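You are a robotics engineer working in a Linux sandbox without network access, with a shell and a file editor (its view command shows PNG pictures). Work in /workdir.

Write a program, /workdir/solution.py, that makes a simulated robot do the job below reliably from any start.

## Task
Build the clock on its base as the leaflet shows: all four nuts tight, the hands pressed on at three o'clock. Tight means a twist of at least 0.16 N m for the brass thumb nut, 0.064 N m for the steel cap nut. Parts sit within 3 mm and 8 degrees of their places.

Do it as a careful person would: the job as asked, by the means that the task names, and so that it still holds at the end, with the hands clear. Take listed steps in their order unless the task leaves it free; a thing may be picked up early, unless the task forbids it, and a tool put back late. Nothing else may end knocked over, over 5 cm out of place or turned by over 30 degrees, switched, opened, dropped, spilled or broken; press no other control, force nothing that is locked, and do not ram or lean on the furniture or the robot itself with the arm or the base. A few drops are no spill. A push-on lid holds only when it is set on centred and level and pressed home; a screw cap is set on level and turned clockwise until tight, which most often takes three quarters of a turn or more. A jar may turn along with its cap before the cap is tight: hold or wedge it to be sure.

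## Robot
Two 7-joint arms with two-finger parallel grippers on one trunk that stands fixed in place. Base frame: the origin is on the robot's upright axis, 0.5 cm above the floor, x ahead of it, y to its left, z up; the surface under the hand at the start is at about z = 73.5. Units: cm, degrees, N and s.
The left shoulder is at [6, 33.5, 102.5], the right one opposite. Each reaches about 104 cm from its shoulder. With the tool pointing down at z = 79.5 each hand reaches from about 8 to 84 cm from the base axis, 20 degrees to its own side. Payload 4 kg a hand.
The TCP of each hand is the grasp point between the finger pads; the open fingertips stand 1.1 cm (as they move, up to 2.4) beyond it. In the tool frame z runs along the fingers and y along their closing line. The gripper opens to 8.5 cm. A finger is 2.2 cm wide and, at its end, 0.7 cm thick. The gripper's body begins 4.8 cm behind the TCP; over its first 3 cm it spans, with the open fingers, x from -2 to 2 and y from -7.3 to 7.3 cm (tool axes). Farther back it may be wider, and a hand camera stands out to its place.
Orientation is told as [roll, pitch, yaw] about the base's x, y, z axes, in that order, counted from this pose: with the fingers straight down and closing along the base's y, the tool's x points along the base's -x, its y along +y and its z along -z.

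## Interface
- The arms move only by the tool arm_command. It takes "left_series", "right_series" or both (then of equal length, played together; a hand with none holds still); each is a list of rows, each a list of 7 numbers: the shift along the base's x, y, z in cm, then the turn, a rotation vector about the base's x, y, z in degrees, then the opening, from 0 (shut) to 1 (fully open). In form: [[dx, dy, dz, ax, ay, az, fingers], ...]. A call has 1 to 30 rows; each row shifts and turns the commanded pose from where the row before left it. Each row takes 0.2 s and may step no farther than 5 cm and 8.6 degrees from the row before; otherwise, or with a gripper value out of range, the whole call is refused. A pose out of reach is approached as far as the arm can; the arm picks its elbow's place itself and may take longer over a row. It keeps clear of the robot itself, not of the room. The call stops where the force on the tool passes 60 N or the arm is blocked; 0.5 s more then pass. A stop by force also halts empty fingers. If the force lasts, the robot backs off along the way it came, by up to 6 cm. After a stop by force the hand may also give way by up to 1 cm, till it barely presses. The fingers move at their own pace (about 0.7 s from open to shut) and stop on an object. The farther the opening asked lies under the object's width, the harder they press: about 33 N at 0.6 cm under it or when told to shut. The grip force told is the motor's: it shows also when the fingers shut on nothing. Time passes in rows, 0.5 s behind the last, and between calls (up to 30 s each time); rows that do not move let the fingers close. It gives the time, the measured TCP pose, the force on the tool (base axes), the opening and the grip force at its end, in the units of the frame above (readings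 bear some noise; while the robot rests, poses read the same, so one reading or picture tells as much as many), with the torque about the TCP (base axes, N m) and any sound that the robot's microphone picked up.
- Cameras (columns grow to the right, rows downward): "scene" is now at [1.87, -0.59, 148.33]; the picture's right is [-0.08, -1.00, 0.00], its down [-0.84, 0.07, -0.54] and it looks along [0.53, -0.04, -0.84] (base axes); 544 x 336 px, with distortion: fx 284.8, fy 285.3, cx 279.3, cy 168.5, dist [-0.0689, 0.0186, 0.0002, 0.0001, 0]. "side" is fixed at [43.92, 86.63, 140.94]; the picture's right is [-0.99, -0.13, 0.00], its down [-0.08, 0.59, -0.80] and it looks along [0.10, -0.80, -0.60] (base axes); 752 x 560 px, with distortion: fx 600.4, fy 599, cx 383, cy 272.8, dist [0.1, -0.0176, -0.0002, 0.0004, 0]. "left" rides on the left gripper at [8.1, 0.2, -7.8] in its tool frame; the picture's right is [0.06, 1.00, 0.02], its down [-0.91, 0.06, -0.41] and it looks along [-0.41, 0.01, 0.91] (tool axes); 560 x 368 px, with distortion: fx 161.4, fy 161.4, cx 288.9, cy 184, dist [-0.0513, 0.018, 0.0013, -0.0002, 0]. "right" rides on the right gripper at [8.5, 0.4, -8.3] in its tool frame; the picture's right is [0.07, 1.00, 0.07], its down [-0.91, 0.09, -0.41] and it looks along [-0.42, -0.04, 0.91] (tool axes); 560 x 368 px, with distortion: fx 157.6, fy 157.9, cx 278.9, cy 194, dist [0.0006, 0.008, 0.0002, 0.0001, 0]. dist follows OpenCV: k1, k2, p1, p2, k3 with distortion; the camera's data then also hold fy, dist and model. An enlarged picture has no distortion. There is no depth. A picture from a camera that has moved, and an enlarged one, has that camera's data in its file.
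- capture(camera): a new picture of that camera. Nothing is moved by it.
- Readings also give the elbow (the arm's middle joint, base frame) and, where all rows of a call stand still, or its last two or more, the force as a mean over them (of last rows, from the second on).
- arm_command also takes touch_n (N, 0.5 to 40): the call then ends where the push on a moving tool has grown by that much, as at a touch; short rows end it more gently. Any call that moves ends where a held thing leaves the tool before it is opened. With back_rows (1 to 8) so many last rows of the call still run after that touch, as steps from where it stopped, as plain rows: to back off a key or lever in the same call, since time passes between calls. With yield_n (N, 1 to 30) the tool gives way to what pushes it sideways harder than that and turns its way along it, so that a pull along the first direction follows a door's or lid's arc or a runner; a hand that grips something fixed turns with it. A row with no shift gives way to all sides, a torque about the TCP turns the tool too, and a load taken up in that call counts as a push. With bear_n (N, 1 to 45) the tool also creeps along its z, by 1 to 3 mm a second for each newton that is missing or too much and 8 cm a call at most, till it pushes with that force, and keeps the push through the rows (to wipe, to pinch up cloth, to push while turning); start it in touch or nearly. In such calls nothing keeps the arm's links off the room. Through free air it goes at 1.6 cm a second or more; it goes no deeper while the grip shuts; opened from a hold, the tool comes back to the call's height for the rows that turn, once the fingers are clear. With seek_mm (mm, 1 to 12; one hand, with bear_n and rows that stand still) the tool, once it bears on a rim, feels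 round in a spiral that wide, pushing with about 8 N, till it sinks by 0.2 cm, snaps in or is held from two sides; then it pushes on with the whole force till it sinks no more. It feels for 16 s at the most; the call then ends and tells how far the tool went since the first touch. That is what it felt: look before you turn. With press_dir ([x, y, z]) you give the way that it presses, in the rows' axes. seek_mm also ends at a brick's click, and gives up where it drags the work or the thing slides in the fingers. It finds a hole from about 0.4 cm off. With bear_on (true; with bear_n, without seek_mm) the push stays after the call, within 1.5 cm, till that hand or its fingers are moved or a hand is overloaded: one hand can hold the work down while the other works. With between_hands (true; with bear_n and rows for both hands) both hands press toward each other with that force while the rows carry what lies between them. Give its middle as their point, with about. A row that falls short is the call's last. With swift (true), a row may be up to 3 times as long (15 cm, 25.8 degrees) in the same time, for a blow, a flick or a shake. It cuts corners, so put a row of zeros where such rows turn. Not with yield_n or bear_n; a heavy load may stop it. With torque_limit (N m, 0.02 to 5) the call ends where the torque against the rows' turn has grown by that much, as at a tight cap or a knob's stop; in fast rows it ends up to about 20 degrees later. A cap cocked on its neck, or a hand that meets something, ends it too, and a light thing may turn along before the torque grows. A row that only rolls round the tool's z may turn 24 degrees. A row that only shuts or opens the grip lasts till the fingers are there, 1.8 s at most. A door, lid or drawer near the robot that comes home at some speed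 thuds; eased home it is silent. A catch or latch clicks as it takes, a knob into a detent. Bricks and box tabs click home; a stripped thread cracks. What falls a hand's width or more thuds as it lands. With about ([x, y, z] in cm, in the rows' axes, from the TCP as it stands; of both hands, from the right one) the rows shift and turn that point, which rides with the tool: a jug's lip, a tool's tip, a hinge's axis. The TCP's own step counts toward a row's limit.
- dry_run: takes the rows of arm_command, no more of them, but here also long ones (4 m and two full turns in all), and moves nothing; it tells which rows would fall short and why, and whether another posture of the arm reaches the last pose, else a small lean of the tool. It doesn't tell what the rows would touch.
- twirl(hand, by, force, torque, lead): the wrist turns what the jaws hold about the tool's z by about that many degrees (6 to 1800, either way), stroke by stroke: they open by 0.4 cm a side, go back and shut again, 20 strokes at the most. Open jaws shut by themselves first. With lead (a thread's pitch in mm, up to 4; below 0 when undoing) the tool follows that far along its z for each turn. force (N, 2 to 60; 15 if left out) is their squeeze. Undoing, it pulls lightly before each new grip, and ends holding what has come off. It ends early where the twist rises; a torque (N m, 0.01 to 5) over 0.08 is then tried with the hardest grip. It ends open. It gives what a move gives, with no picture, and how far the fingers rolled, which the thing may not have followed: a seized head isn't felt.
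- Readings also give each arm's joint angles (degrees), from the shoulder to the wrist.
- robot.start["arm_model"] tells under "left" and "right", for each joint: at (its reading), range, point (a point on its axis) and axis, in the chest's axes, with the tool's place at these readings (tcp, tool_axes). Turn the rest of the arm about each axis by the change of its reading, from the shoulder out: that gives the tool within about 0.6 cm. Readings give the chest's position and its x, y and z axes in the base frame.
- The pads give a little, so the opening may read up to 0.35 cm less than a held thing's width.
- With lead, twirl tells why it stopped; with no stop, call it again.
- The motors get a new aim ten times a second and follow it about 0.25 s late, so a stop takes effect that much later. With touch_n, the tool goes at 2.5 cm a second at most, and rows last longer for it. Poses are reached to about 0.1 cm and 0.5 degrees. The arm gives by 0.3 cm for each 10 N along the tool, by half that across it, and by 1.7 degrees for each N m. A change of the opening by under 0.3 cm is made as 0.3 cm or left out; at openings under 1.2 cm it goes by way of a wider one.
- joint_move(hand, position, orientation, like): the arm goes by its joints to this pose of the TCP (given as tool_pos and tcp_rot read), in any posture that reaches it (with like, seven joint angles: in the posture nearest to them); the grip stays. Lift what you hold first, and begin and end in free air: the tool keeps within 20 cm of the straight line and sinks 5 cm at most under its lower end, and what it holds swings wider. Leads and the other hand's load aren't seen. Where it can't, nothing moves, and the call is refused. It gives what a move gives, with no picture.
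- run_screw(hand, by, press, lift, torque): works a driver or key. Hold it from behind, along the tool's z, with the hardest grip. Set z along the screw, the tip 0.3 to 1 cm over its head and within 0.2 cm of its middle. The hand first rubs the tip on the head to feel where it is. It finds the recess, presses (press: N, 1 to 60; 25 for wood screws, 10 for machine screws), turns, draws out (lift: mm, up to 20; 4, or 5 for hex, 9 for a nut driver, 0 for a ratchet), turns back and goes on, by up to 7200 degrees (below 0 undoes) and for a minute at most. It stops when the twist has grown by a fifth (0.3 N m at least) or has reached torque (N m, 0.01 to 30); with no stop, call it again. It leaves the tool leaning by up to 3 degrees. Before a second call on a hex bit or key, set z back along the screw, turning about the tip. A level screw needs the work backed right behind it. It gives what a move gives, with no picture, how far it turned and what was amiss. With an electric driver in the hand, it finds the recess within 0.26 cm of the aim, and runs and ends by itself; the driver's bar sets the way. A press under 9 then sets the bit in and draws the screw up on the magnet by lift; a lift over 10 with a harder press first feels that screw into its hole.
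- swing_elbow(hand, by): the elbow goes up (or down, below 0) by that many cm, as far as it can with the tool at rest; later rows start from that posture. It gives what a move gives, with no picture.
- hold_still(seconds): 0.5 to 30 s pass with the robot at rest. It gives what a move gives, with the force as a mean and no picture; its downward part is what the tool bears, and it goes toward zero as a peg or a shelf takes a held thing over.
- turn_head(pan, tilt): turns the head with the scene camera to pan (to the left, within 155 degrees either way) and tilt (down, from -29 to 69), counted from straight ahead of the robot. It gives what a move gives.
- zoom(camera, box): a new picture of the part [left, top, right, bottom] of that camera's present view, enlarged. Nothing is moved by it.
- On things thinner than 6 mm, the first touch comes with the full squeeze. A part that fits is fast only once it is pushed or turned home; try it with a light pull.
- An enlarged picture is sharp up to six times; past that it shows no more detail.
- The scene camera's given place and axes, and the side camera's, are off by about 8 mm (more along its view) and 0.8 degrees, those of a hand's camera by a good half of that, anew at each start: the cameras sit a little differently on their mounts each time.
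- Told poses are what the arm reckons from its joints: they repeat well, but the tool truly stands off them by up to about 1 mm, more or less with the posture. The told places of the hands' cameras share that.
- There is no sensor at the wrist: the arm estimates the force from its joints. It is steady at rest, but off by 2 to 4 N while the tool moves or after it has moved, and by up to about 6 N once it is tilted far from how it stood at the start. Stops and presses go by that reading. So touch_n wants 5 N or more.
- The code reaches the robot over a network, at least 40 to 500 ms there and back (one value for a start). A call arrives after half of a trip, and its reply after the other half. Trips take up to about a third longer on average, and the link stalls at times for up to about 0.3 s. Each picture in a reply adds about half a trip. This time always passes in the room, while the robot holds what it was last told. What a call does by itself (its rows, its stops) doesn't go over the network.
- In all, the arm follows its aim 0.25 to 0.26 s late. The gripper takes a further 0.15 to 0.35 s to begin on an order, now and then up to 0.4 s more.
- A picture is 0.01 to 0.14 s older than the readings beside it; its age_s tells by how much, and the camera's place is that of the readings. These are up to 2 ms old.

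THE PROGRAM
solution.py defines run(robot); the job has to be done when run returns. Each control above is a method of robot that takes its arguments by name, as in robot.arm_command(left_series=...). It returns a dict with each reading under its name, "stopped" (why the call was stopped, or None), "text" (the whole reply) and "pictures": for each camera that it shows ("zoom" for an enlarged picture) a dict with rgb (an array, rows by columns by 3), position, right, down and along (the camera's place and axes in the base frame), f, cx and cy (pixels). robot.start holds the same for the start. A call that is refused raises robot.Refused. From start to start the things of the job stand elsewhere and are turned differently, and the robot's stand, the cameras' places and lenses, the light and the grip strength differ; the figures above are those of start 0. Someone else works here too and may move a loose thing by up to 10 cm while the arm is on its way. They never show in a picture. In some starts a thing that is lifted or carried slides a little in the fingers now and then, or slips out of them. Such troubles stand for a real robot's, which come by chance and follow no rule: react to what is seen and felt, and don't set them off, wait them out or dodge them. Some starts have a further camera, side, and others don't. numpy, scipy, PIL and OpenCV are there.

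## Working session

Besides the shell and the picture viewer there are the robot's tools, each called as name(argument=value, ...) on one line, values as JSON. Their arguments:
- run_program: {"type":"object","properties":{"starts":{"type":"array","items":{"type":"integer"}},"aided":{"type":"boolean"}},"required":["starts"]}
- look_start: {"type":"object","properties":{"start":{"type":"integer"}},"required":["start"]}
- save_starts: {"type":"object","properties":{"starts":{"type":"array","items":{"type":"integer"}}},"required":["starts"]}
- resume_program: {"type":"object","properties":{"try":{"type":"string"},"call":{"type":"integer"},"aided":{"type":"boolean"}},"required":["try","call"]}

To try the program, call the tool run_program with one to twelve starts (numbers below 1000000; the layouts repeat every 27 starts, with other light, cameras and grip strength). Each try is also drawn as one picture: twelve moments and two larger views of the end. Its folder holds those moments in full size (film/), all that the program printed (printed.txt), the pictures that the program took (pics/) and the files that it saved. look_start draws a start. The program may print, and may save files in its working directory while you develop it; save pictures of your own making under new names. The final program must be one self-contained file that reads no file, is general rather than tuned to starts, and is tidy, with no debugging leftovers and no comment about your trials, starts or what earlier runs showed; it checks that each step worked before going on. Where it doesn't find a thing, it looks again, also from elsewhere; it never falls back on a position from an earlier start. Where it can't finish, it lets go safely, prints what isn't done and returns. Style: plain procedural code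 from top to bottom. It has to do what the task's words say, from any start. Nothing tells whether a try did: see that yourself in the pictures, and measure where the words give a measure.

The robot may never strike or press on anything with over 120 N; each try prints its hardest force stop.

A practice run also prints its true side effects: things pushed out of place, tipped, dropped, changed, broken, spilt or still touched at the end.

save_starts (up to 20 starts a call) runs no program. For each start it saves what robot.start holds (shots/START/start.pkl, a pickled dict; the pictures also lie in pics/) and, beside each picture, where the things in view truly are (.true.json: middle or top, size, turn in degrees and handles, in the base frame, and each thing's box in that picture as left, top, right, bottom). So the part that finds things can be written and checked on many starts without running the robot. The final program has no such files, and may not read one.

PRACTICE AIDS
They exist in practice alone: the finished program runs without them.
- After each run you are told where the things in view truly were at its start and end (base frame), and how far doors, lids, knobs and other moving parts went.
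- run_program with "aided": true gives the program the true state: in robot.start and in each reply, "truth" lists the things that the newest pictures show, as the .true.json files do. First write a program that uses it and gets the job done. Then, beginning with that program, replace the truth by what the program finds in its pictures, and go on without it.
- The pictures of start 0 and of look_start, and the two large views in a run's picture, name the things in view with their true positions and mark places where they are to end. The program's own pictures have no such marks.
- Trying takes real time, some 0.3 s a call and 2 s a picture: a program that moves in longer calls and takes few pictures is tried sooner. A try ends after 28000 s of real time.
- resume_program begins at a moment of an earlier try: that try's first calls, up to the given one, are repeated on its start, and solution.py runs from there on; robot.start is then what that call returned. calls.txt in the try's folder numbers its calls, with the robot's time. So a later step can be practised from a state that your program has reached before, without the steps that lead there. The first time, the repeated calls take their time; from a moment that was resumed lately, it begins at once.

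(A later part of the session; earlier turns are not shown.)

View /tmp/a.png

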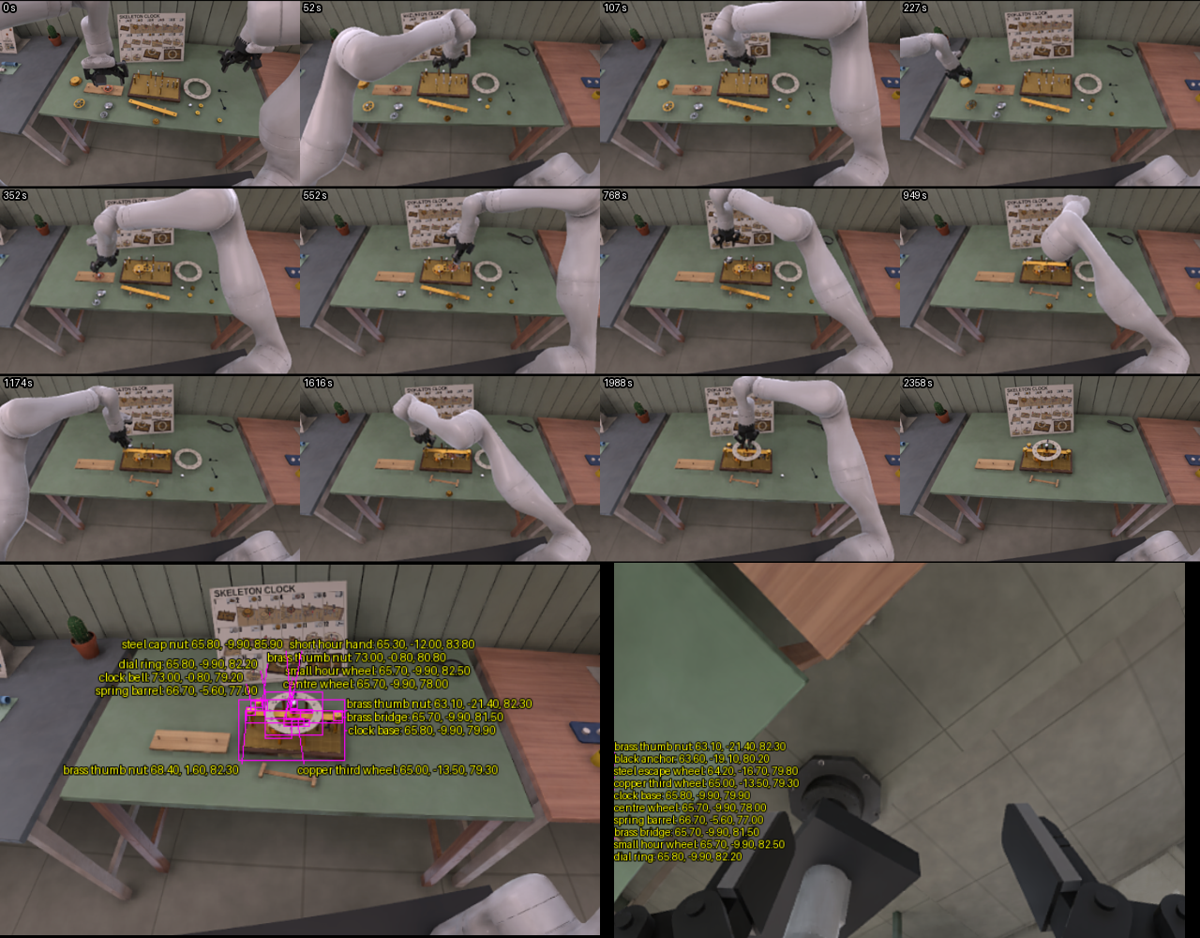

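run_program(starts=[421,422,423,424,425,426,427,428,429,430,432,433])

```text
start 421: the program ran to its end; ended at 2481 s after 1294 calls; force stops 0; side effects: none; picture: runs/052_start421/film.png
truly, at the start (base frame, cm): clock base middle [74.1, -11.7, 81.3], turned -94.0 degrees; spring barrel middle [58.2, 30.3, 76.0], turned -165.0 degrees; centre wheel middle [69.4, 14.2, 77.0], turned -158.0 degrees; copper third wheel middle [59.3, 13.3, 76.3], turned 23.0 degrees; steel escape wheel middle [82.1, 31.8, 76.2], turned 3.0 degrees; black anchor middle [52.7, -15.6, 75.7], turned -178.0 degrees; brass bridge middle [60.5, -4.7, 76.4], turned -101.0 degrees; clock bell middle [68.1, 29.0, 76.0], turned -179.0 degrees; small hour wheel middle [53.0, 17.1, 75.8], turned -130.0 degrees; dial ring middle [71.1, -40.1, 75.7], turned -88.0 degrees; brass thumb nut middle [68.1, 42.3, 75.5], turned 45.0 degrees; brass thumb nut middle [48.1, -25.0, 75.5], turned -89.0 degrees; brass thumb nut middle [57.7, -31.9, 75.5], turned -128.0 degrees; short hour hand middle [67.1, -56.6, 75.4], turned 38.0 degrees; long minute hand middle [49.0, -52.4, 75.4], turned 80.0 degrees; steel cap nut middle [46.9, -33.3, 75.7], turned -57.0 degrees
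truly, at the end (base frame, cm): clock base middle [74.1, -11.7, 81.3], turned -94.0 degrees; spring barrel middle [74.4, -7.2, 78.3], turned 98.0 degrees; centre wheel middle [74.1, -11.7, 79.4], turned 154.0 degrees; copper third wheel middle [73.8, -15.3, 80.7], turned 26.0 degrees; steel escape wheel middle [73.6, -18.5, 81.2], turned -38.0 degrees; black anchor middle [73.4, -21.0, 81.6], turned -94.0 degrees; brass bridge middle [74.2, -11.7, 82.8], turned -94.0 degrees; clock bell middle [79.9, -1.6, 80.5], turned 126.0 degrees; small hour wheel middle [74.1, -11.7, 83.9], turned -164.0 degrees; dial ring middle [74.1, -11.7, 83.6], turned -94.0 degrees; brass thumb nut middle [74.9, 0.1, 83.6], turned -42.0 degrees; brass thumb nut middle [73.2, -23.4, 83.6], turned -108.0 degrees; brass thumb nut middle [79.8, -1.6, 82.1], turned -74.0 degrees; short hour hand middle [73.9, -13.8, 85.2], turned -94.0 degrees; long minute hand middle [77.3, -11.9, 86.1], turned -94.0 degrees; steel cap nut middle [74.1, -11.7, 87.3], turned -100.0 degrees
The clock is built.

start 422: the program ran to its end; ended at 1923 s after 1144 calls; force stops 0; side effects: none; picture: runs/052_start422/film.png
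truly, at the start (base frame, cm): clock base middle [67.1, 3.1, 81.1], turned -84.0 degrees; spring barrel middle [51.3, 16.8, 75.8], turned -41.0 degrees; centre wheel middle [65.1, 49.7, 76.8], turned -125.0 degrees; copper third wheel middle [80.1, 32.7, 76.1], turned -3.0 degrees; steel escape wheel middle [81.0, 22.8, 76.0], turned 0.0 degrees; black anchor middle [55.9, -24.3, 75.6], turned 179.0 degrees; brass bridge middle [52.8, -4.5, 76.3], turned -88.0 degrees; clock bell middle [58.5, 29.6, 75.9], turned -49.0 degrees; small hour wheel middle [63.3, -24.1, 75.6], turned 6.0 degrees; dial ring middle [76.2, -21.5, 75.6], turned 98.0 degrees; brass thumb nut middle [48.6, -26.8, 75.4], turned 176.0 degrees; brass thumb nut middle [64.0, -18.6, 75.4], turned -53.0 degrees; brass thumb nut middle [50.9, 45.3, 75.4], turned -36.0 degrees; short hour hand middle [57.7, -33.1, 75.3], turned -2.0 degrees; long minute hand middle [56.1, -38.4, 75.3], turned 96.0 degrees; steel cap nut middle [55.3, 40.2, 75.5], turned -55.0 degrees
truly, at the end (base frame, cm): clock base middle [67.1, 3.1, 81.1], turned -84.0 degrees; spring barrel middle [66.7, 7.5, 78.2], turned -56.0 degrees; centre wheel middle [67.1, 3.1, 79.2], turned -170.0 degrees; copper third wheel middle [67.5, -0.5, 80.5], turned 39.0 degrees; steel escape wheel middle [67.8, -3.7, 81.0], turned -32.0 degrees; black anchor middle [68.0, -6.3, 81.4], turned -80.0 degrees; brass bridge middle [67.1, 3.1, 82.7], turned -84.0 degrees; clock bell middle [71.1, 14.0, 80.4], turned -12.0 degrees; small hour wheel middle [67.1, 3.1, 83.7], turned 29.0 degrees; dial ring middle [67.1, 3.1, 83.4], turned -84.0 degrees; brass thumb nut middle [71.0, 14.0, 82.0], turned -97.0 degrees; brass thumb nut middle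 [68.3, -8.6, 83.5], turned 40.0 degrees; brass thumb nut middle [65.9, 14.8, 83.5], turned -69.0 degrees; short hour hand middle [67.3, 1.0, 85.0], turned -84.0 degrees; long minute hand middle [70.3, 3.6, 85.9], turned -81.0 degrees; steel cap nut middle [67.1, 3.1, 87.1], turned -90.0 degrees
The clock is built.

start 423: the program ran to its end; ended at 2091 s after 1127 calls; force stops 0; side effects: none; picture: runs/052_start423/film.png
truly, at the start (base frame, cm): clock base middle [72.3, 11.0, 80.2], turned -72.0 degrees; spring barrel middle [67.2, 33.8, 74.9], turned -78.0 degrees; centre wheel middle [58.4, 41.5, 75.9], turned -177.0 degrees; copper third wheel middle [54.1, 29.1, 75.2], turned -155.0 degrees; steel escape wheel middle [75.1, 44.8, 76.1], turned 134.0 degrees; black anchor middle [65.1, -9.2, 74.6], turned 134.0 degrees; brass bridge middle [57.1, 3.7, 75.3], turned 85.0 degrees; clock bell middle [74.2, 54.0, 74.9], turned -70.0 degrees; small hour wheel middle [65.0, -16.4, 74.7], turned -90.0 degrees; dial ring middle [80.4, -16.4, 74.6], turned -35.0 degrees; brass thumb nut middle [65.1, -24.4, 74.4], turned -172.0 degrees; brass thumb nut middle [62.2, 52.3, 74.4], turned 29.0 degrees; brass thumb nut middle [68.7, 42.0, 74.4], turned 66.0 degrees; short hour hand middle [75.1, -41.0, 74.3], turned -154.0 degrees; long minute hand middle [62.2, -32.4, 74.3], turned -41.0 degrees; steel cap nut middle [56.9, -22.9, 74.6], turned 79.0 degrees
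truly, at the end (base frame, cm): clock base middle [72.3, 11.0, 80.2], turned -72.0 degrees; spring barrel middle [70.9, 15.2, 77.2], turned -99.0 degrees; centre wheel middle [72.3, 11.0, 78.3], turned 164.0 degrees; copper third wheel middle [73.5, 7.5, 79.6], turned -147.0 degrees; steel escape wheel middle [74.5, 4.4, 80.1], turned 96.0 degrees; black anchor middle [75.3, 2.1, 80.5], turned -72.0 degrees; brass bridge middle [72.3, 11.0, 81.7], turned 109.0 degrees; clock bell middle [73.7, 22.5, 79.4], turned -41.0 degrees; small hour wheel middle [72.3, 11.0, 82.8], turned -69.0 degrees; dial ring middle [72.3, 11.0, 82.5], turned -72.0 degrees; brass thumb nut middle [76.0, -0.2, 82.5], turned -149.0 degrees; brass thumb nut middle [68.6, 22.2, 82.5], turned -16.0 degrees; brass thumb nut middle [73.7, 22.5, 81.0], turned 37.0 degrees; short hour hand middle [73.0, 9.0, 84.1], turned -71.0 degrees; long minute hand middle [75.3, 12.1, 85.0], turned -70.0 degrees; steel cap nut middle [72.3, 11.0, 86.2], turned 117.0 degrees
The clock is built.

start 424: the program ran to its end; ended at 2239 s after 1317 calls; force stops 0; side effects: none; picture: runs/052_start424/film.png
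truly, at the start (base frame, cm): clock base middle [68.9, 10.7, 79.8], turned -87.0 degrees; spring barrel middle [63.4, 64.8, 74.6], turned 94.0 degrees; centre wheel middle [75.7, 49.4, 76.6], turned -99.0 degrees; copper third wheel middle [67.6, 35.5, 74.9], turned 180.0 degrees; steel escape wheel middle [66.7, 49.8, 74.8], turned 179.0 degrees; black anchor middle [59.6, 53.4, 74.3], turned -77.0 degrees; brass bridge middle [52.5, 10.1, 75.0], turned -74.0 degrees; clock bell middle [85.4, 27.0, 74.6], turned -74.0 degrees; small hour wheel middle [68.8, -22.5, 74.4], turned -13.0 degrees; dial ring middle [86.3, -14.3, 74.3], turned -16.0 degrees; brass thumb nut middle [81.7, 48.7, 74.1], turned 129.0 degrees; brass thumb nut middle [56.4, -20.5, 74.1], turned 121.0 degrees; brass thumb nut middle [56.3, -13.3, 74.1], turned 44.0 degrees; short hour hand middle [70.7, -37.5, 74.0], turned -135.0 degrees; long minute hand middle [69.5, -28.8, 74.0], turned 70.0 degrees; steel cap nut middle [66.5, -6.3, 74.3], turned 9.0 degrees
truly, at the end (base frame, cm): clock base middle [68.9, 10.7, 79.8], turned -87.0 degrees; spring barrel middle [68.7, 15.2, 76.9], turned 31.0 degrees; centre wheel middle [69.0, 10.7, 77.9], turned -139.0 degrees; copper third wheel middle [69.1, 7.1, 79.2], turned 112.0 degrees; steel escape wheel middle [69.3, 3.8, 79.7], turned 104.0 degrees; black anchor middle [69.4, 1.3, 80.2], turned -87.0 degrees; brass bridge middle [68.9, 10.7, 81.4], turned -87.0 degrees; clock bell middle [73.5, 21.4, 79.1], turned -71.0 degrees; small hour wheel middle [68.9, 10.7, 82.5], turned 10.0 degrees; dial ring middle [68.9, 10.7, 82.1], turned -87.0 degrees; brass thumb nut middle [73.4, 21.4, 80.7], turned 98.0 degrees; brass thumb nut middle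 [68.4, 22.5, 82.2], turned 130.0 degrees; brass thumb nut middle [69.5, -1.1, 82.2], turned 41.0 degrees; short hour hand middle [69.0, 8.6, 83.7], turned -88.0 degrees; long minute hand middle [72.2, 10.7, 84.7], turned -90.0 degrees; steel cap nut middle [68.9, 10.7, 85.8], turned -77.0 degrees
The clock is built.

start 425: the program ran to its end; ended at 2083 s after 1128 calls; force stops 0; side effects: none; picture: runs/052_start425/film.png
truly, at the start (base frame, cm): clock base middle [66.9, -2.7, 81.2], turned -78.0 degrees; spring barrel middle [48.4, 11.6, 75.9], turned 27.0 degrees; centre wheel middle [53.1, 35.6, 76.9], turned 80.0 degrees; copper third wheel middle [67.2, 38.8, 76.2], turned 175.0 degrees; steel escape wheel middle [59.1, 26.5, 76.1], turned 159.0 degrees; black anchor middle [77.7, 29.9, 75.7], turned -43.0 degrees; brass bridge middle [46.0, -9.6, 76.4], turned 103.0 degrees; clock bell middle [50.7, 25.8, 76.0], turned 98.0 degrees; small hour wheel middle [50.6, -35.7, 75.7], turned -98.0 degrees; dial ring middle [73.1, -31.6, 75.7], turned -58.0 degrees; brass thumb nut middle [56.4, -13.6, 75.5], turned 83.0 degrees; brass thumb nut middle [52.3, -30.7, 75.5], turned 13.0 degrees; brass thumb nut middle [36.8, 28.1, 75.5], turned -94.0 degrees; short hour hand middle [59.6, -46.8, 75.4], turned -92.0 degrees; long minute hand middle [65.5, -51.9, 75.4], turned 12.0 degrees; steel cap nut middle [58.1, -38.7, 75.6], turned 32.0 degrees
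truly, at the end (base frame, cm): clock base middle [66.9, -2.7, 81.2], turned -78.0 degrees; spring barrel middle [66.0, 1.6, 78.3], turned 29.0 degrees; centre wheel middle [66.9, -2.7, 79.3], turned 87.0 degrees; copper third wheel middle [67.7, -6.3, 80.6], turned 83.0 degrees; steel escape wheel middle [68.4, -9.4, 81.1], turned 132.0 degrees; black anchor middle [68.8, -11.9, 81.5], turned -73.0 degrees; brass bridge middle [66.9, -2.6, 82.8], turned 102.0 degrees; clock bell middle [69.7, 8.6, 80.5], turned 86.0 degrees; small hour wheel middle [66.9, -2.8, 83.8], turned -87.0 degrees; dial ring middle [66.9, -2.7, 83.5], turned -78.0 degrees; brass thumb nut middle [64.4, 8.8, 83.6], turned 158.0 degrees; brass thumb nut middle [69.4, -14.2, 83.6], turned 16.0 degrees; brass thumb nut middle [69.6, 8.6, 82.1], turned -106.0 degrees; short hour hand middle [67.3, -4.8, 85.1], turned -78.0 degrees; long minute hand middle [70.0, -2.0, 86.0], turned -77.0 degrees; steel cap nut middle [66.9, -2.7, 87.2], turned 74.0 degrees
The clock is built.

start 426: the program ran to its end; ended at 2294 s after 1271 calls; force stops 0; side effects: none; picture: runs/052_start426/film.png
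truly, at the start (base frame, cm): clock base middle [78.3, -14.5, 81.0], turned -99.0 degrees; spring barrel middle [74.0, 12.6, 75.8], turned -63.0 degrees; centre wheel middle [59.3, 22.7, 76.8], turned -43.0 degrees; copper third wheel middle [60.0, 10.6, 76.1], turned -129.0 degrees; steel escape wheel middle [87.8, 7.7, 76.0], turned 119.0 degrees; black anchor middle [72.2, 20.8, 75.5], turned 16.0 degrees; brass bridge middle [59.8, -6.2, 76.2], turned 79.0 degrees; clock bell middle [55.0, -24.6, 75.8], turned -96.0 degrees; small hour wheel middle [66.3, 32.2, 75.6], turned 100.0 degrees; dial ring middle [75.0, -41.7, 75.5], turned -103.0 degrees; brass thumb nut middle [62.9, -22.0, 75.3], turned 93.0 degrees; brass thumb nut middle [70.8, 30.9, 75.3], turned -93.0 degrees; brass thumb nut middle [59.5, -30.0, 75.3], turned 172.0 degrees; short hour hand middle [67.5, -60.8, 75.2], turned 128.0 degrees; long minute hand middle [53.4, -54.2, 75.2], turned -127.0 degrees; steel cap nut middle [52.4, -38.0, 75.5], turned -99.0 degrees
truly, at the end (base frame, cm): clock base middle [78.3, -14.5, 81.0], turned -98.0 degrees; spring barrel middle [78.9, -10.1, 78.1], turned -125.0 degrees; centre wheel middle [78.2, -14.5, 79.1], turned -109.0 degrees; copper third wheel middle [77.7, -18.1, 80.4], turned -129.0 degrees; steel escape wheel middle [77.3, -21.3, 80.9], turned 120.0 degrees; black anchor middle [76.8, -23.8, 81.4], turned -94.0 degrees; brass bridge middle [78.3, -14.5, 82.6], turned 82.0 degrees; clock bell middle [84.7, -4.8, 80.3], turned -104.0 degrees; small hour wheel middle [78.3, -14.5, 83.7], turned 34.0 degrees; dial ring middle [78.3, -14.5, 83.3], turned -98.0 degrees; brass thumb nut middle [76.5, -26.2, 83.4], turned 114.0 degrees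; brass thumb nut middle [84.7, -4.8, 81.9], turned -98.0 degrees; brass thumb nut middle [80.0, -2.8, 83.4], turned 120.0 degrees; short hour hand middle [77.9, -16.6, 84.9], turned -99.0 degrees; long minute hand middle [81.5, -14.9, 85.9], turned -97.0 degrees; steel cap nut middle [78.3, -14.5, 87.0], turned -67.0 degrees
The clock is built.

start 427: the program ran to its end; ended at 1949 s after 1108 calls; force stops 0; side effects: none; picture: runs/052_start427/film.png
truly, at the start (base frame, cm): clock base middle [72.0, 9.7, 79.6], turned -79.0 degrees; spring barrel middle [62.3, 29.7, 74.3], turned -92.0 degrees; centre wheel middle [62.1, 49.2, 75.3], turned 140.0 degrees; copper third wheel middle [66.3, 39.0, 74.6], turned -3.0 degrees; steel escape wheel middle [60.0, 57.2, 74.5], turned 98.0 degrees; black anchor middle [58.4, -2.6, 74.1], turned 165.0 degrees; brass bridge middle [53.3, 17.3, 74.8], turned 82.0 degrees; clock bell middle [55.0, 38.0, 74.4], turned 152.0 degrees; small hour wheel middle [61.5, -27.5, 74.1], turned 12.0 degrees; dial ring middle [81.4, -25.8, 74.1], turned 6.0 degrees; brass thumb nut middle [52.5, -5.5, 73.9], turned -103.0 degrees; brass thumb nut middle [72.6, 54.8, 73.9], turned 180.0 degrees; brass thumb nut middle [65.2, -16.2, 73.9], turned 150.0 degrees; short hour hand middle [77.2, -40.1, 73.8], turned -159.0 degrees; long minute hand middle [57.0, -29.8, 73.8], turned 52.0 degrees; steel cap nut middle [83.6, 34.9, 74.0], turned -70.0 degrees
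truly, at the end (base frame, cm): clock base middle [72.0, 9.7, 79.6], turned -80.0 degrees; spring barrel middle [71.2, 14.1, 76.7], turned -121.0 degrees; centre wheel middle [72.0, 9.7, 77.7], turned 90.0 degrees; copper third wheel middle [72.7, 6.1, 79.0], turned 65.0 degrees; steel escape wheel middle [73.2, 2.9, 79.5], turned 39.0 degrees; black anchor middle [73.7, 0.5, 79.9], turned -79.0 degrees; brass bridge middle [72.0, 9.7, 81.2], turned 100.0 degrees; clock bell middle [75.0, 20.9, 78.9], turned 82.0 degrees; small hour wheel middle [72.0, 9.7, 82.2], turned 164.0 degrees; dial ring middle [72.0, 9.7, 81.9], turned -80.0 degrees; brass thumb nut middle [69.8, 21.3, 82.0], turned -94.0 degrees; brass thumb nut middle [75.0, 21.0, 80.5], turned 134.0 degrees; brass thumb nut middle [74.1, -1.9, 82.0], turned 153.0 degrees; short hour hand middle [72.4, 7.6, 83.5], turned -79.0 degrees; long minute hand middle [75.2, 10.3, 84.4], turned -80.0 degrees; steel cap nut middle [72.0, 9.7, 85.6], turned -89.0 degrees
The clock is built.

start 428: the program ran to its end; ended at 1987 s after 1081 calls; force stops 0; side effects: none; picture: runs/052_start428/film.png
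truly, at the start (base frame, cm): clock base middle [65.5, 20.4, 81.0], turned -81.0 degrees; spring barrel middle [51.4, 46.2, 75.8], turned 50.0 degrees; centre wheel middle [40.5, 51.8, 76.8], turned 102.0 degrees; copper third wheel middle [60.1, 55.7, 77.1], turned 56.0 degrees; steel escape wheel middle [71.4, 58.2, 76.0], turned -25.0 degrees; black anchor middle [58.0, -6.6, 75.5], turned -175.0 degrees; brass bridge middle [45.5, 25.5, 76.2], turned -72.0 degrees; clock bell middle [48.0, 69.7, 75.8], turned -104.0 degrees; small hour wheel middle [41.0, 45.4, 75.6], turned 99.0 degrees; dial ring middle [77.8, -3.5, 75.5], turned -159.0 degrees; brass thumb nut middle [50.5, 5.8, 75.3], turned 11.0 degrees; brass thumb nut middle [55.7, 3.8, 75.3], turned -14.0 degrees; brass thumb nut middle [57.2, -12.1, 75.3], turned -81.0 degrees; short hour hand middle [59.3, -19.1, 75.2], turned -7.0 degrees; long minute hand middle [73.1, -26.6, 75.2], turned -87.0 degrees; steel cap nut middle [75.2, 31.3, 75.5], turned 43.0 degrees
truly, at the end (base frame, cm): clock base middle [65.5, 20.4, 81.0], turned -81.0 degrees; spring barrel middle [64.9, 24.8, 78.1], turned -1.0 degrees; centre wheel middle [65.6, 20.4, 79.1], turned 20.0 degrees; copper third wheel middle [66.1, 16.9, 80.4], turned -28.0 degrees; steel escape wheel middle [66.6, 13.6, 80.9], turned -94.0 degrees; black anchor middle [66.9, 11.1, 81.4], turned -77.0 degrees; brass bridge middle [65.5, 20.4, 82.6], turned -81.0 degrees; clock bell middle [68.9, 31.5, 80.3], turned -136.0 degrees; small hour wheel middle [65.6, 20.4, 83.7], turned 120.0 degrees; dial ring middle [65.5, 20.4, 83.3], turned -81.0 degrees; brass thumb nut middle [67.3, 8.8, 83.4], turned 28.0 degrees; brass thumb nut middle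 [63.8, 32.1, 83.4], turned 61.0 degrees; brass thumb nut middle [68.9, 31.6, 81.9], turned -55.0 degrees; short hour hand middle [65.9, 18.3, 84.9], turned -81.0 degrees; long minute hand middle [68.7, 21.0, 85.9], turned -81.0 degrees; steel cap nut middle [65.5, 20.4, 87.0], turned 2.0 degrees
The clock is built.

start 429: the program ran to its end; ended at 1907 s after 1125 calls; force stops 0; side effects: none; picture: runs/052_start429/film.png
truly, at the start (base frame, cm): clock base middle [66.2, 3.2, 79.7], turned -101.0 degrees; spring barrel middle [57.1, -25.6, 74.4], turned -161.0 degrees; centre wheel middle [78.1, 33.5, 75.4], turned 77.0 degrees; copper third wheel middle [47.3, 44.9, 74.7], turned 74.0 degrees; steel escape wheel middle [47.5, 27.5, 74.6], turned 179.0 degrees; black anchor middle [50.0, 32.7, 74.1], turned 76.0 degrees; brass bridge middle [50.4, 2.1, 74.8], turned -88.0 degrees; clock bell middle [52.0, 19.5, 74.4], turned 19.0 degrees; small hour wheel middle [63.0, 51.1, 74.2], turned 129.0 degrees; dial ring middle [71.0, -26.4, 74.1], turned 68.0 degrees; brass thumb nut middle [75.0, 52.4, 73.9], turned -65.0 degrees; brass thumb nut middle [68.6, -15.8, 73.9], turned -75.0 degrees; brass thumb nut middle [56.0, -16.4, 73.9], turned -11.0 degrees; short hour hand middle [69.3, -42.9, 73.8], turned -153.0 degrees; long minute hand middle [55.3, -35.8, 73.8], turned -81.0 degrees; steel cap nut middle [49.5, -18.6, 74.1], turned 157.0 degrees
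truly, at the end (base frame, cm): clock base middle [66.2, 3.2, 79.7], turned -101.0 degrees; spring barrel middle [67.0, 7.5, 76.7], turned 151.0 degrees; centre wheel middle [66.2, 3.2, 77.8], turned 46.0 degrees; copper third wheel middle [65.5, -0.4, 79.1], turned -22.0 degrees; steel escape wheel middle [64.9, -3.6, 79.6], turned 131.0 degrees; black anchor middle [64.4, -6.1, 80.0], turned -97.0 degrees; brass bridge middle [66.2, 3.1, 81.2], turned -101.0 degrees; clock bell middle [73.1, 12.6, 78.9], turned 77.0 degrees; small hour wheel middle [66.2, 3.1, 82.3], turned 100.0 degrees; dial ring middle [66.2, 3.2, 82.0], turned -101.0 degrees; brass thumb nut middle [68.3, 14.8, 82.0], turned -169.0 degrees; brass thumb nut middle [73.0, 12.6, 80.5], turned -111.0 degrees; brass thumb nut middle [64.0, -8.4, 82.0], turned -21.0 degrees; short hour hand middle [65.8, 1.1, 83.6], turned -100.0 degrees; long minute hand middle [69.4, 2.6, 84.5], turned -99.0 degrees; steel cap nut middle [66.2, 3.2, 85.7], turned 136.0 degrees
The clock is built.

start 430: the program ran to its end; ended at 1805 s after 1049 calls; force stops 0; side effects: none; picture: runs/052_start430/film.png
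truly, at the start (base frame, cm): clock base middle [45.6, 46.9, 81.3], turned -49.0 degrees; spring barrel middle [22.7, 50.7, 76.0], turned -71.0 degrees; centre wheel middle [9.8, 79.6, 77.0], turned -63.0 degrees; copper third wheel middle [25.8, 91.0, 76.3], turned 78.0 degrees; steel escape wheel middle [33.6, 74.4, 77.2], turned -136.0 degrees; black anchor middle [53.5, 8.2, 75.7], turned -143.0 degrees; brass bridge middle [36.9, 35.8, 76.4], turned 139.0 degrees; clock bell middle [10.4, 70.1, 76.0], turned -172.0 degrees; small hour wheel middle [15.5, 60.0, 75.8], turned 46.0 degrees; dial ring middle [68.2, 25.4, 75.7], turned -21.0 degrees; brass thumb nut middle [39.1, 21.5, 75.5], turned -167.0 degrees; brass thumb nut middle [51.6, 24.8, 75.5], turned -42.0 degrees; brass thumb nut middle [18.4, 71.1, 75.5], turned -95.0 degrees; short hour hand middle [82.4, 30.7, 75.4], turned -154.0 degrees; long minute hand middle [70.3, 6.6, 75.4], turned -91.0 degrees; steel cap nut middle [44.9, 16.0, 75.7], turned -161.0 degrees
truly, at the end (base frame, cm): clock base middle [45.6, 47.0, 81.3], turned -49.0 degrees; spring barrel middle [42.7, 50.3, 78.3], turned 70.0 degrees; centre wheel middle [45.6, 47.0, 79.4], turned -116.0 degrees; copper third wheel middle [48.0, 44.2, 80.7], turned -20.0 degrees; steel escape wheel middle [50.1, 41.7, 81.2], turned 149.0 degrees; black anchor middle [51.7, 39.8, 81.6], turned -46.0 degrees; brass bridge middle [45.6, 47.0, 82.8], turned 131.0 degrees; clock bell middle [42.5, 58.2, 80.5], turned 147.0 degrees; small hour wheel middle [45.6, 47.0, 83.9], turned 82.0 degrees; dial ring middle [45.6, 47.0, 83.6], turned -49.0 degrees; brass thumb nut middle [38.0, 55.9, 83.6], turned 161.0 degrees; brass thumb nut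 middle [53.3, 38.0, 83.6], turned -37.0 degrees; brass thumb nut middle [42.6, 58.2, 82.1], turned -137.0 degrees; short hour hand middle [47.0, 45.3, 85.2], turned -51.0 degrees; long minute hand middle [48.1, 49.0, 86.1], turned -52.0 degrees; steel cap nut middle [45.6, 47.0, 87.3], turned -131.0 degrees
The clock is built.

start 432: the program ran to its end; ended at 1708 s after 1125 calls; force stops 0; side effects: none; picture: runs/052_start432/film.png
truly, at the start (base frame, cm): clock base middle [52.3, -4.9, 80.8], turned 92.0 degrees; spring barrel middle [47.5, 21.1, 75.6], turned -146.0 degrees; centre wheel middle [62.6, 44.2, 76.6], turned 162.0 degrees; copper third wheel middle [74.1, 34.2, 75.9], turned 156.0 degrees; steel escape wheel middle [40.1, 20.3, 75.8], turned 160.0 degrees; black anchor middle [35.0, 13.1, 75.3], turned 121.0 degrees; brass bridge middle [37.7, -13.6, 76.0], turned 102.0 degrees; clock bell middle [44.5, 42.0, 75.6], turned -99.0 degrees; small hour wheel middle [28.2, -22.8, 75.4], turned -80.0 degrees; dial ring middle [61.9, -35.7, 75.3], turned -105.0 degrees; brass thumb nut middle [44.5, -23.4, 75.1], turned -113.0 degrees; brass thumb nut middle [51.8, -28.8, 75.1], turned -22.0 degrees; brass thumb nut middle [43.0, -38.5, 75.1], turned -46.0 degrees; short hour hand middle [66.0, -51.1, 75.0], turned -35.0 degrees; long minute hand middle [33.9, -40.2, 75.0], turned 64.0 degrees; steel cap nut middle [42.8, 29.6, 75.3], turned 51.0 degrees
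truly, at the end (base frame, cm): clock base middle [52.3, -4.9, 80.8], turned 92.0 degrees; spring barrel middle [52.4, -9.3, 77.9], turned -165.0 degrees; centre wheel middle [52.2, -4.9, 78.9], turned -150.0 degrees; copper third wheel middle [52.1, -1.2, 80.2], turned 89.0 degrees; steel escape wheel middle [52.0, 2.0, 80.7], turned 152.0 degrees; black anchor middle [52.0, 4.5, 81.2], turned 96.0 degrees; brass bridge middle [52.3, -5.0, 82.4], turned 92.0 degrees; clock bell middle [47.6, -15.5, 80.1], turned -157.0 degrees; small hour wheel middle [52.2, -4.9, 83.5], turned -48.0 degrees; dial ring middle [52.3, -4.9, 83.1], turned 92.0 degrees; brass thumb nut middle [52.7, -16.7, 83.2], turned 173.0 degrees; brass thumb nut middle [51.8, 6.9, 83.2], turned 3.0 degrees; brass thumb nut middle [47.6, -15.5, 81.7], turned -65.0 degrees; short hour hand middle [52.2, -2.8, 84.7], turned 92.0 degrees; long minute hand middle [49.0, -5.1, 85.7], turned 94.0 degrees; steel cap nut middle [52.3, -4.9, 86.8], turned 13.0 degrees
The clock is built.

start 433: the program ran to its end; ended at 2035 s after 1067 calls; force stops 0; side effects: none; picture: runs/052_start433/film.png
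truly, at the start (base frame, cm): clock base middle [67.3, 13.9, 79.6], turned -73.0 degrees; spring barrel middle [46.7, 35.1, 74.3], turned -20.0 degrees; centre wheel middle [62.4, 53.8, 76.3], turned -122.0 degrees; copper third wheel middle [45.1, 13.5, 74.6], turned 112.0 degrees; steel escape wheel middle [54.5, 51.0, 74.5], turned 1.0 degrees; black anchor middle [84.6, 20.7, 74.0], turned 101.0 degrees; brass bridge middle [52.0, 9.2, 74.7], turned -73.0 degrees; clock bell middle [57.8, -21.6, 74.3], turned 19.0 degrees; small hour wheel middle [46.3, 2.0, 74.1], turned 26.0 degrees; dial ring middle [75.9, -18.3, 74.0], turned -68.0 degrees; brass thumb nut middle [75.6, 50.6, 73.8], turned -56.0 degrees; brass thumb nut middle [51.0, -20.5, 73.8], turned -109.0 degrees; brass thumb nut middle [62.2, -28.9, 73.8], turned -129.0 degrees; short hour hand middle [55.9, -28.3, 73.7], turned 113.0 degrees; long minute hand middle [89.6, -27.6, 73.7], turned -114.0 degrees; steel cap nut middle [45.6, 42.8, 74.0], turned -105.0 degrees
truly, at the end (base frame, cm): clock base middle [67.3, 13.9, 79.6], turned -73.0 degrees; spring barrel middle [66.0, 18.2, 76.6], turned -42.0 degrees; centre wheel middle [67.4, 13.9, 77.7], turned 172.0 degrees; copper third wheel middle [68.4, 10.4, 79.0], turned 91.0 degrees; steel escape wheel middle [69.4, 7.3, 79.5], turned -59.0 degrees; black anchor middle [70.1, 4.9, 79.9], turned -69.0 degrees; brass bridge middle [67.4, 13.9, 81.1], turned -73.0 degrees; clock bell middle [69.0, 25.4, 78.8], turned 65.0 degrees; small hour wheel middle [67.3, 13.9, 82.2], turned 24.0 degrees; dial ring middle [67.3, 13.9, 81.8], turned -73.0 degrees; brass thumb nut middle [70.8, 2.6, 81.9], turned -110.0 degrees; brass thumb nut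 middle [63.9, 25.2, 81.9], turned -46.0 degrees; brass thumb nut middle [69.1, 25.4, 80.4], turned -150.0 degrees; short hour hand middle [67.9, 11.9, 83.5], turned -74.0 degrees; long minute hand middle [70.4, 15.0, 84.4], turned -71.0 degrees; steel cap nut middle [67.3, 13.9, 85.5], turned -128.0 degrees
The clock is built.
```

```bash
cd /workdir; cmp solution.py runs/052_start433/solution.py && cmp solution.py dev/final_051.py && echo "final file in place"; for d in runs/05[12]_*; do echo -n "${d#*start}:$(awk '$4=="turn_head" && $1>135' $d/calls.txt | wc -l) "; done; echo; cat runs/05[12]_*/printed.txt | sort | uniq -c
```

```text
final file in place
404:2 412:0 413:0 414:1 415:2 416:1 417:1 418:0 419:0 420:1 431:1 437:0 421:2 422:2 423:0 424:2 425:1 426:1 427:1 428:1 429:1 430:0 432:1 433:0 
     24 The clock is built.
```

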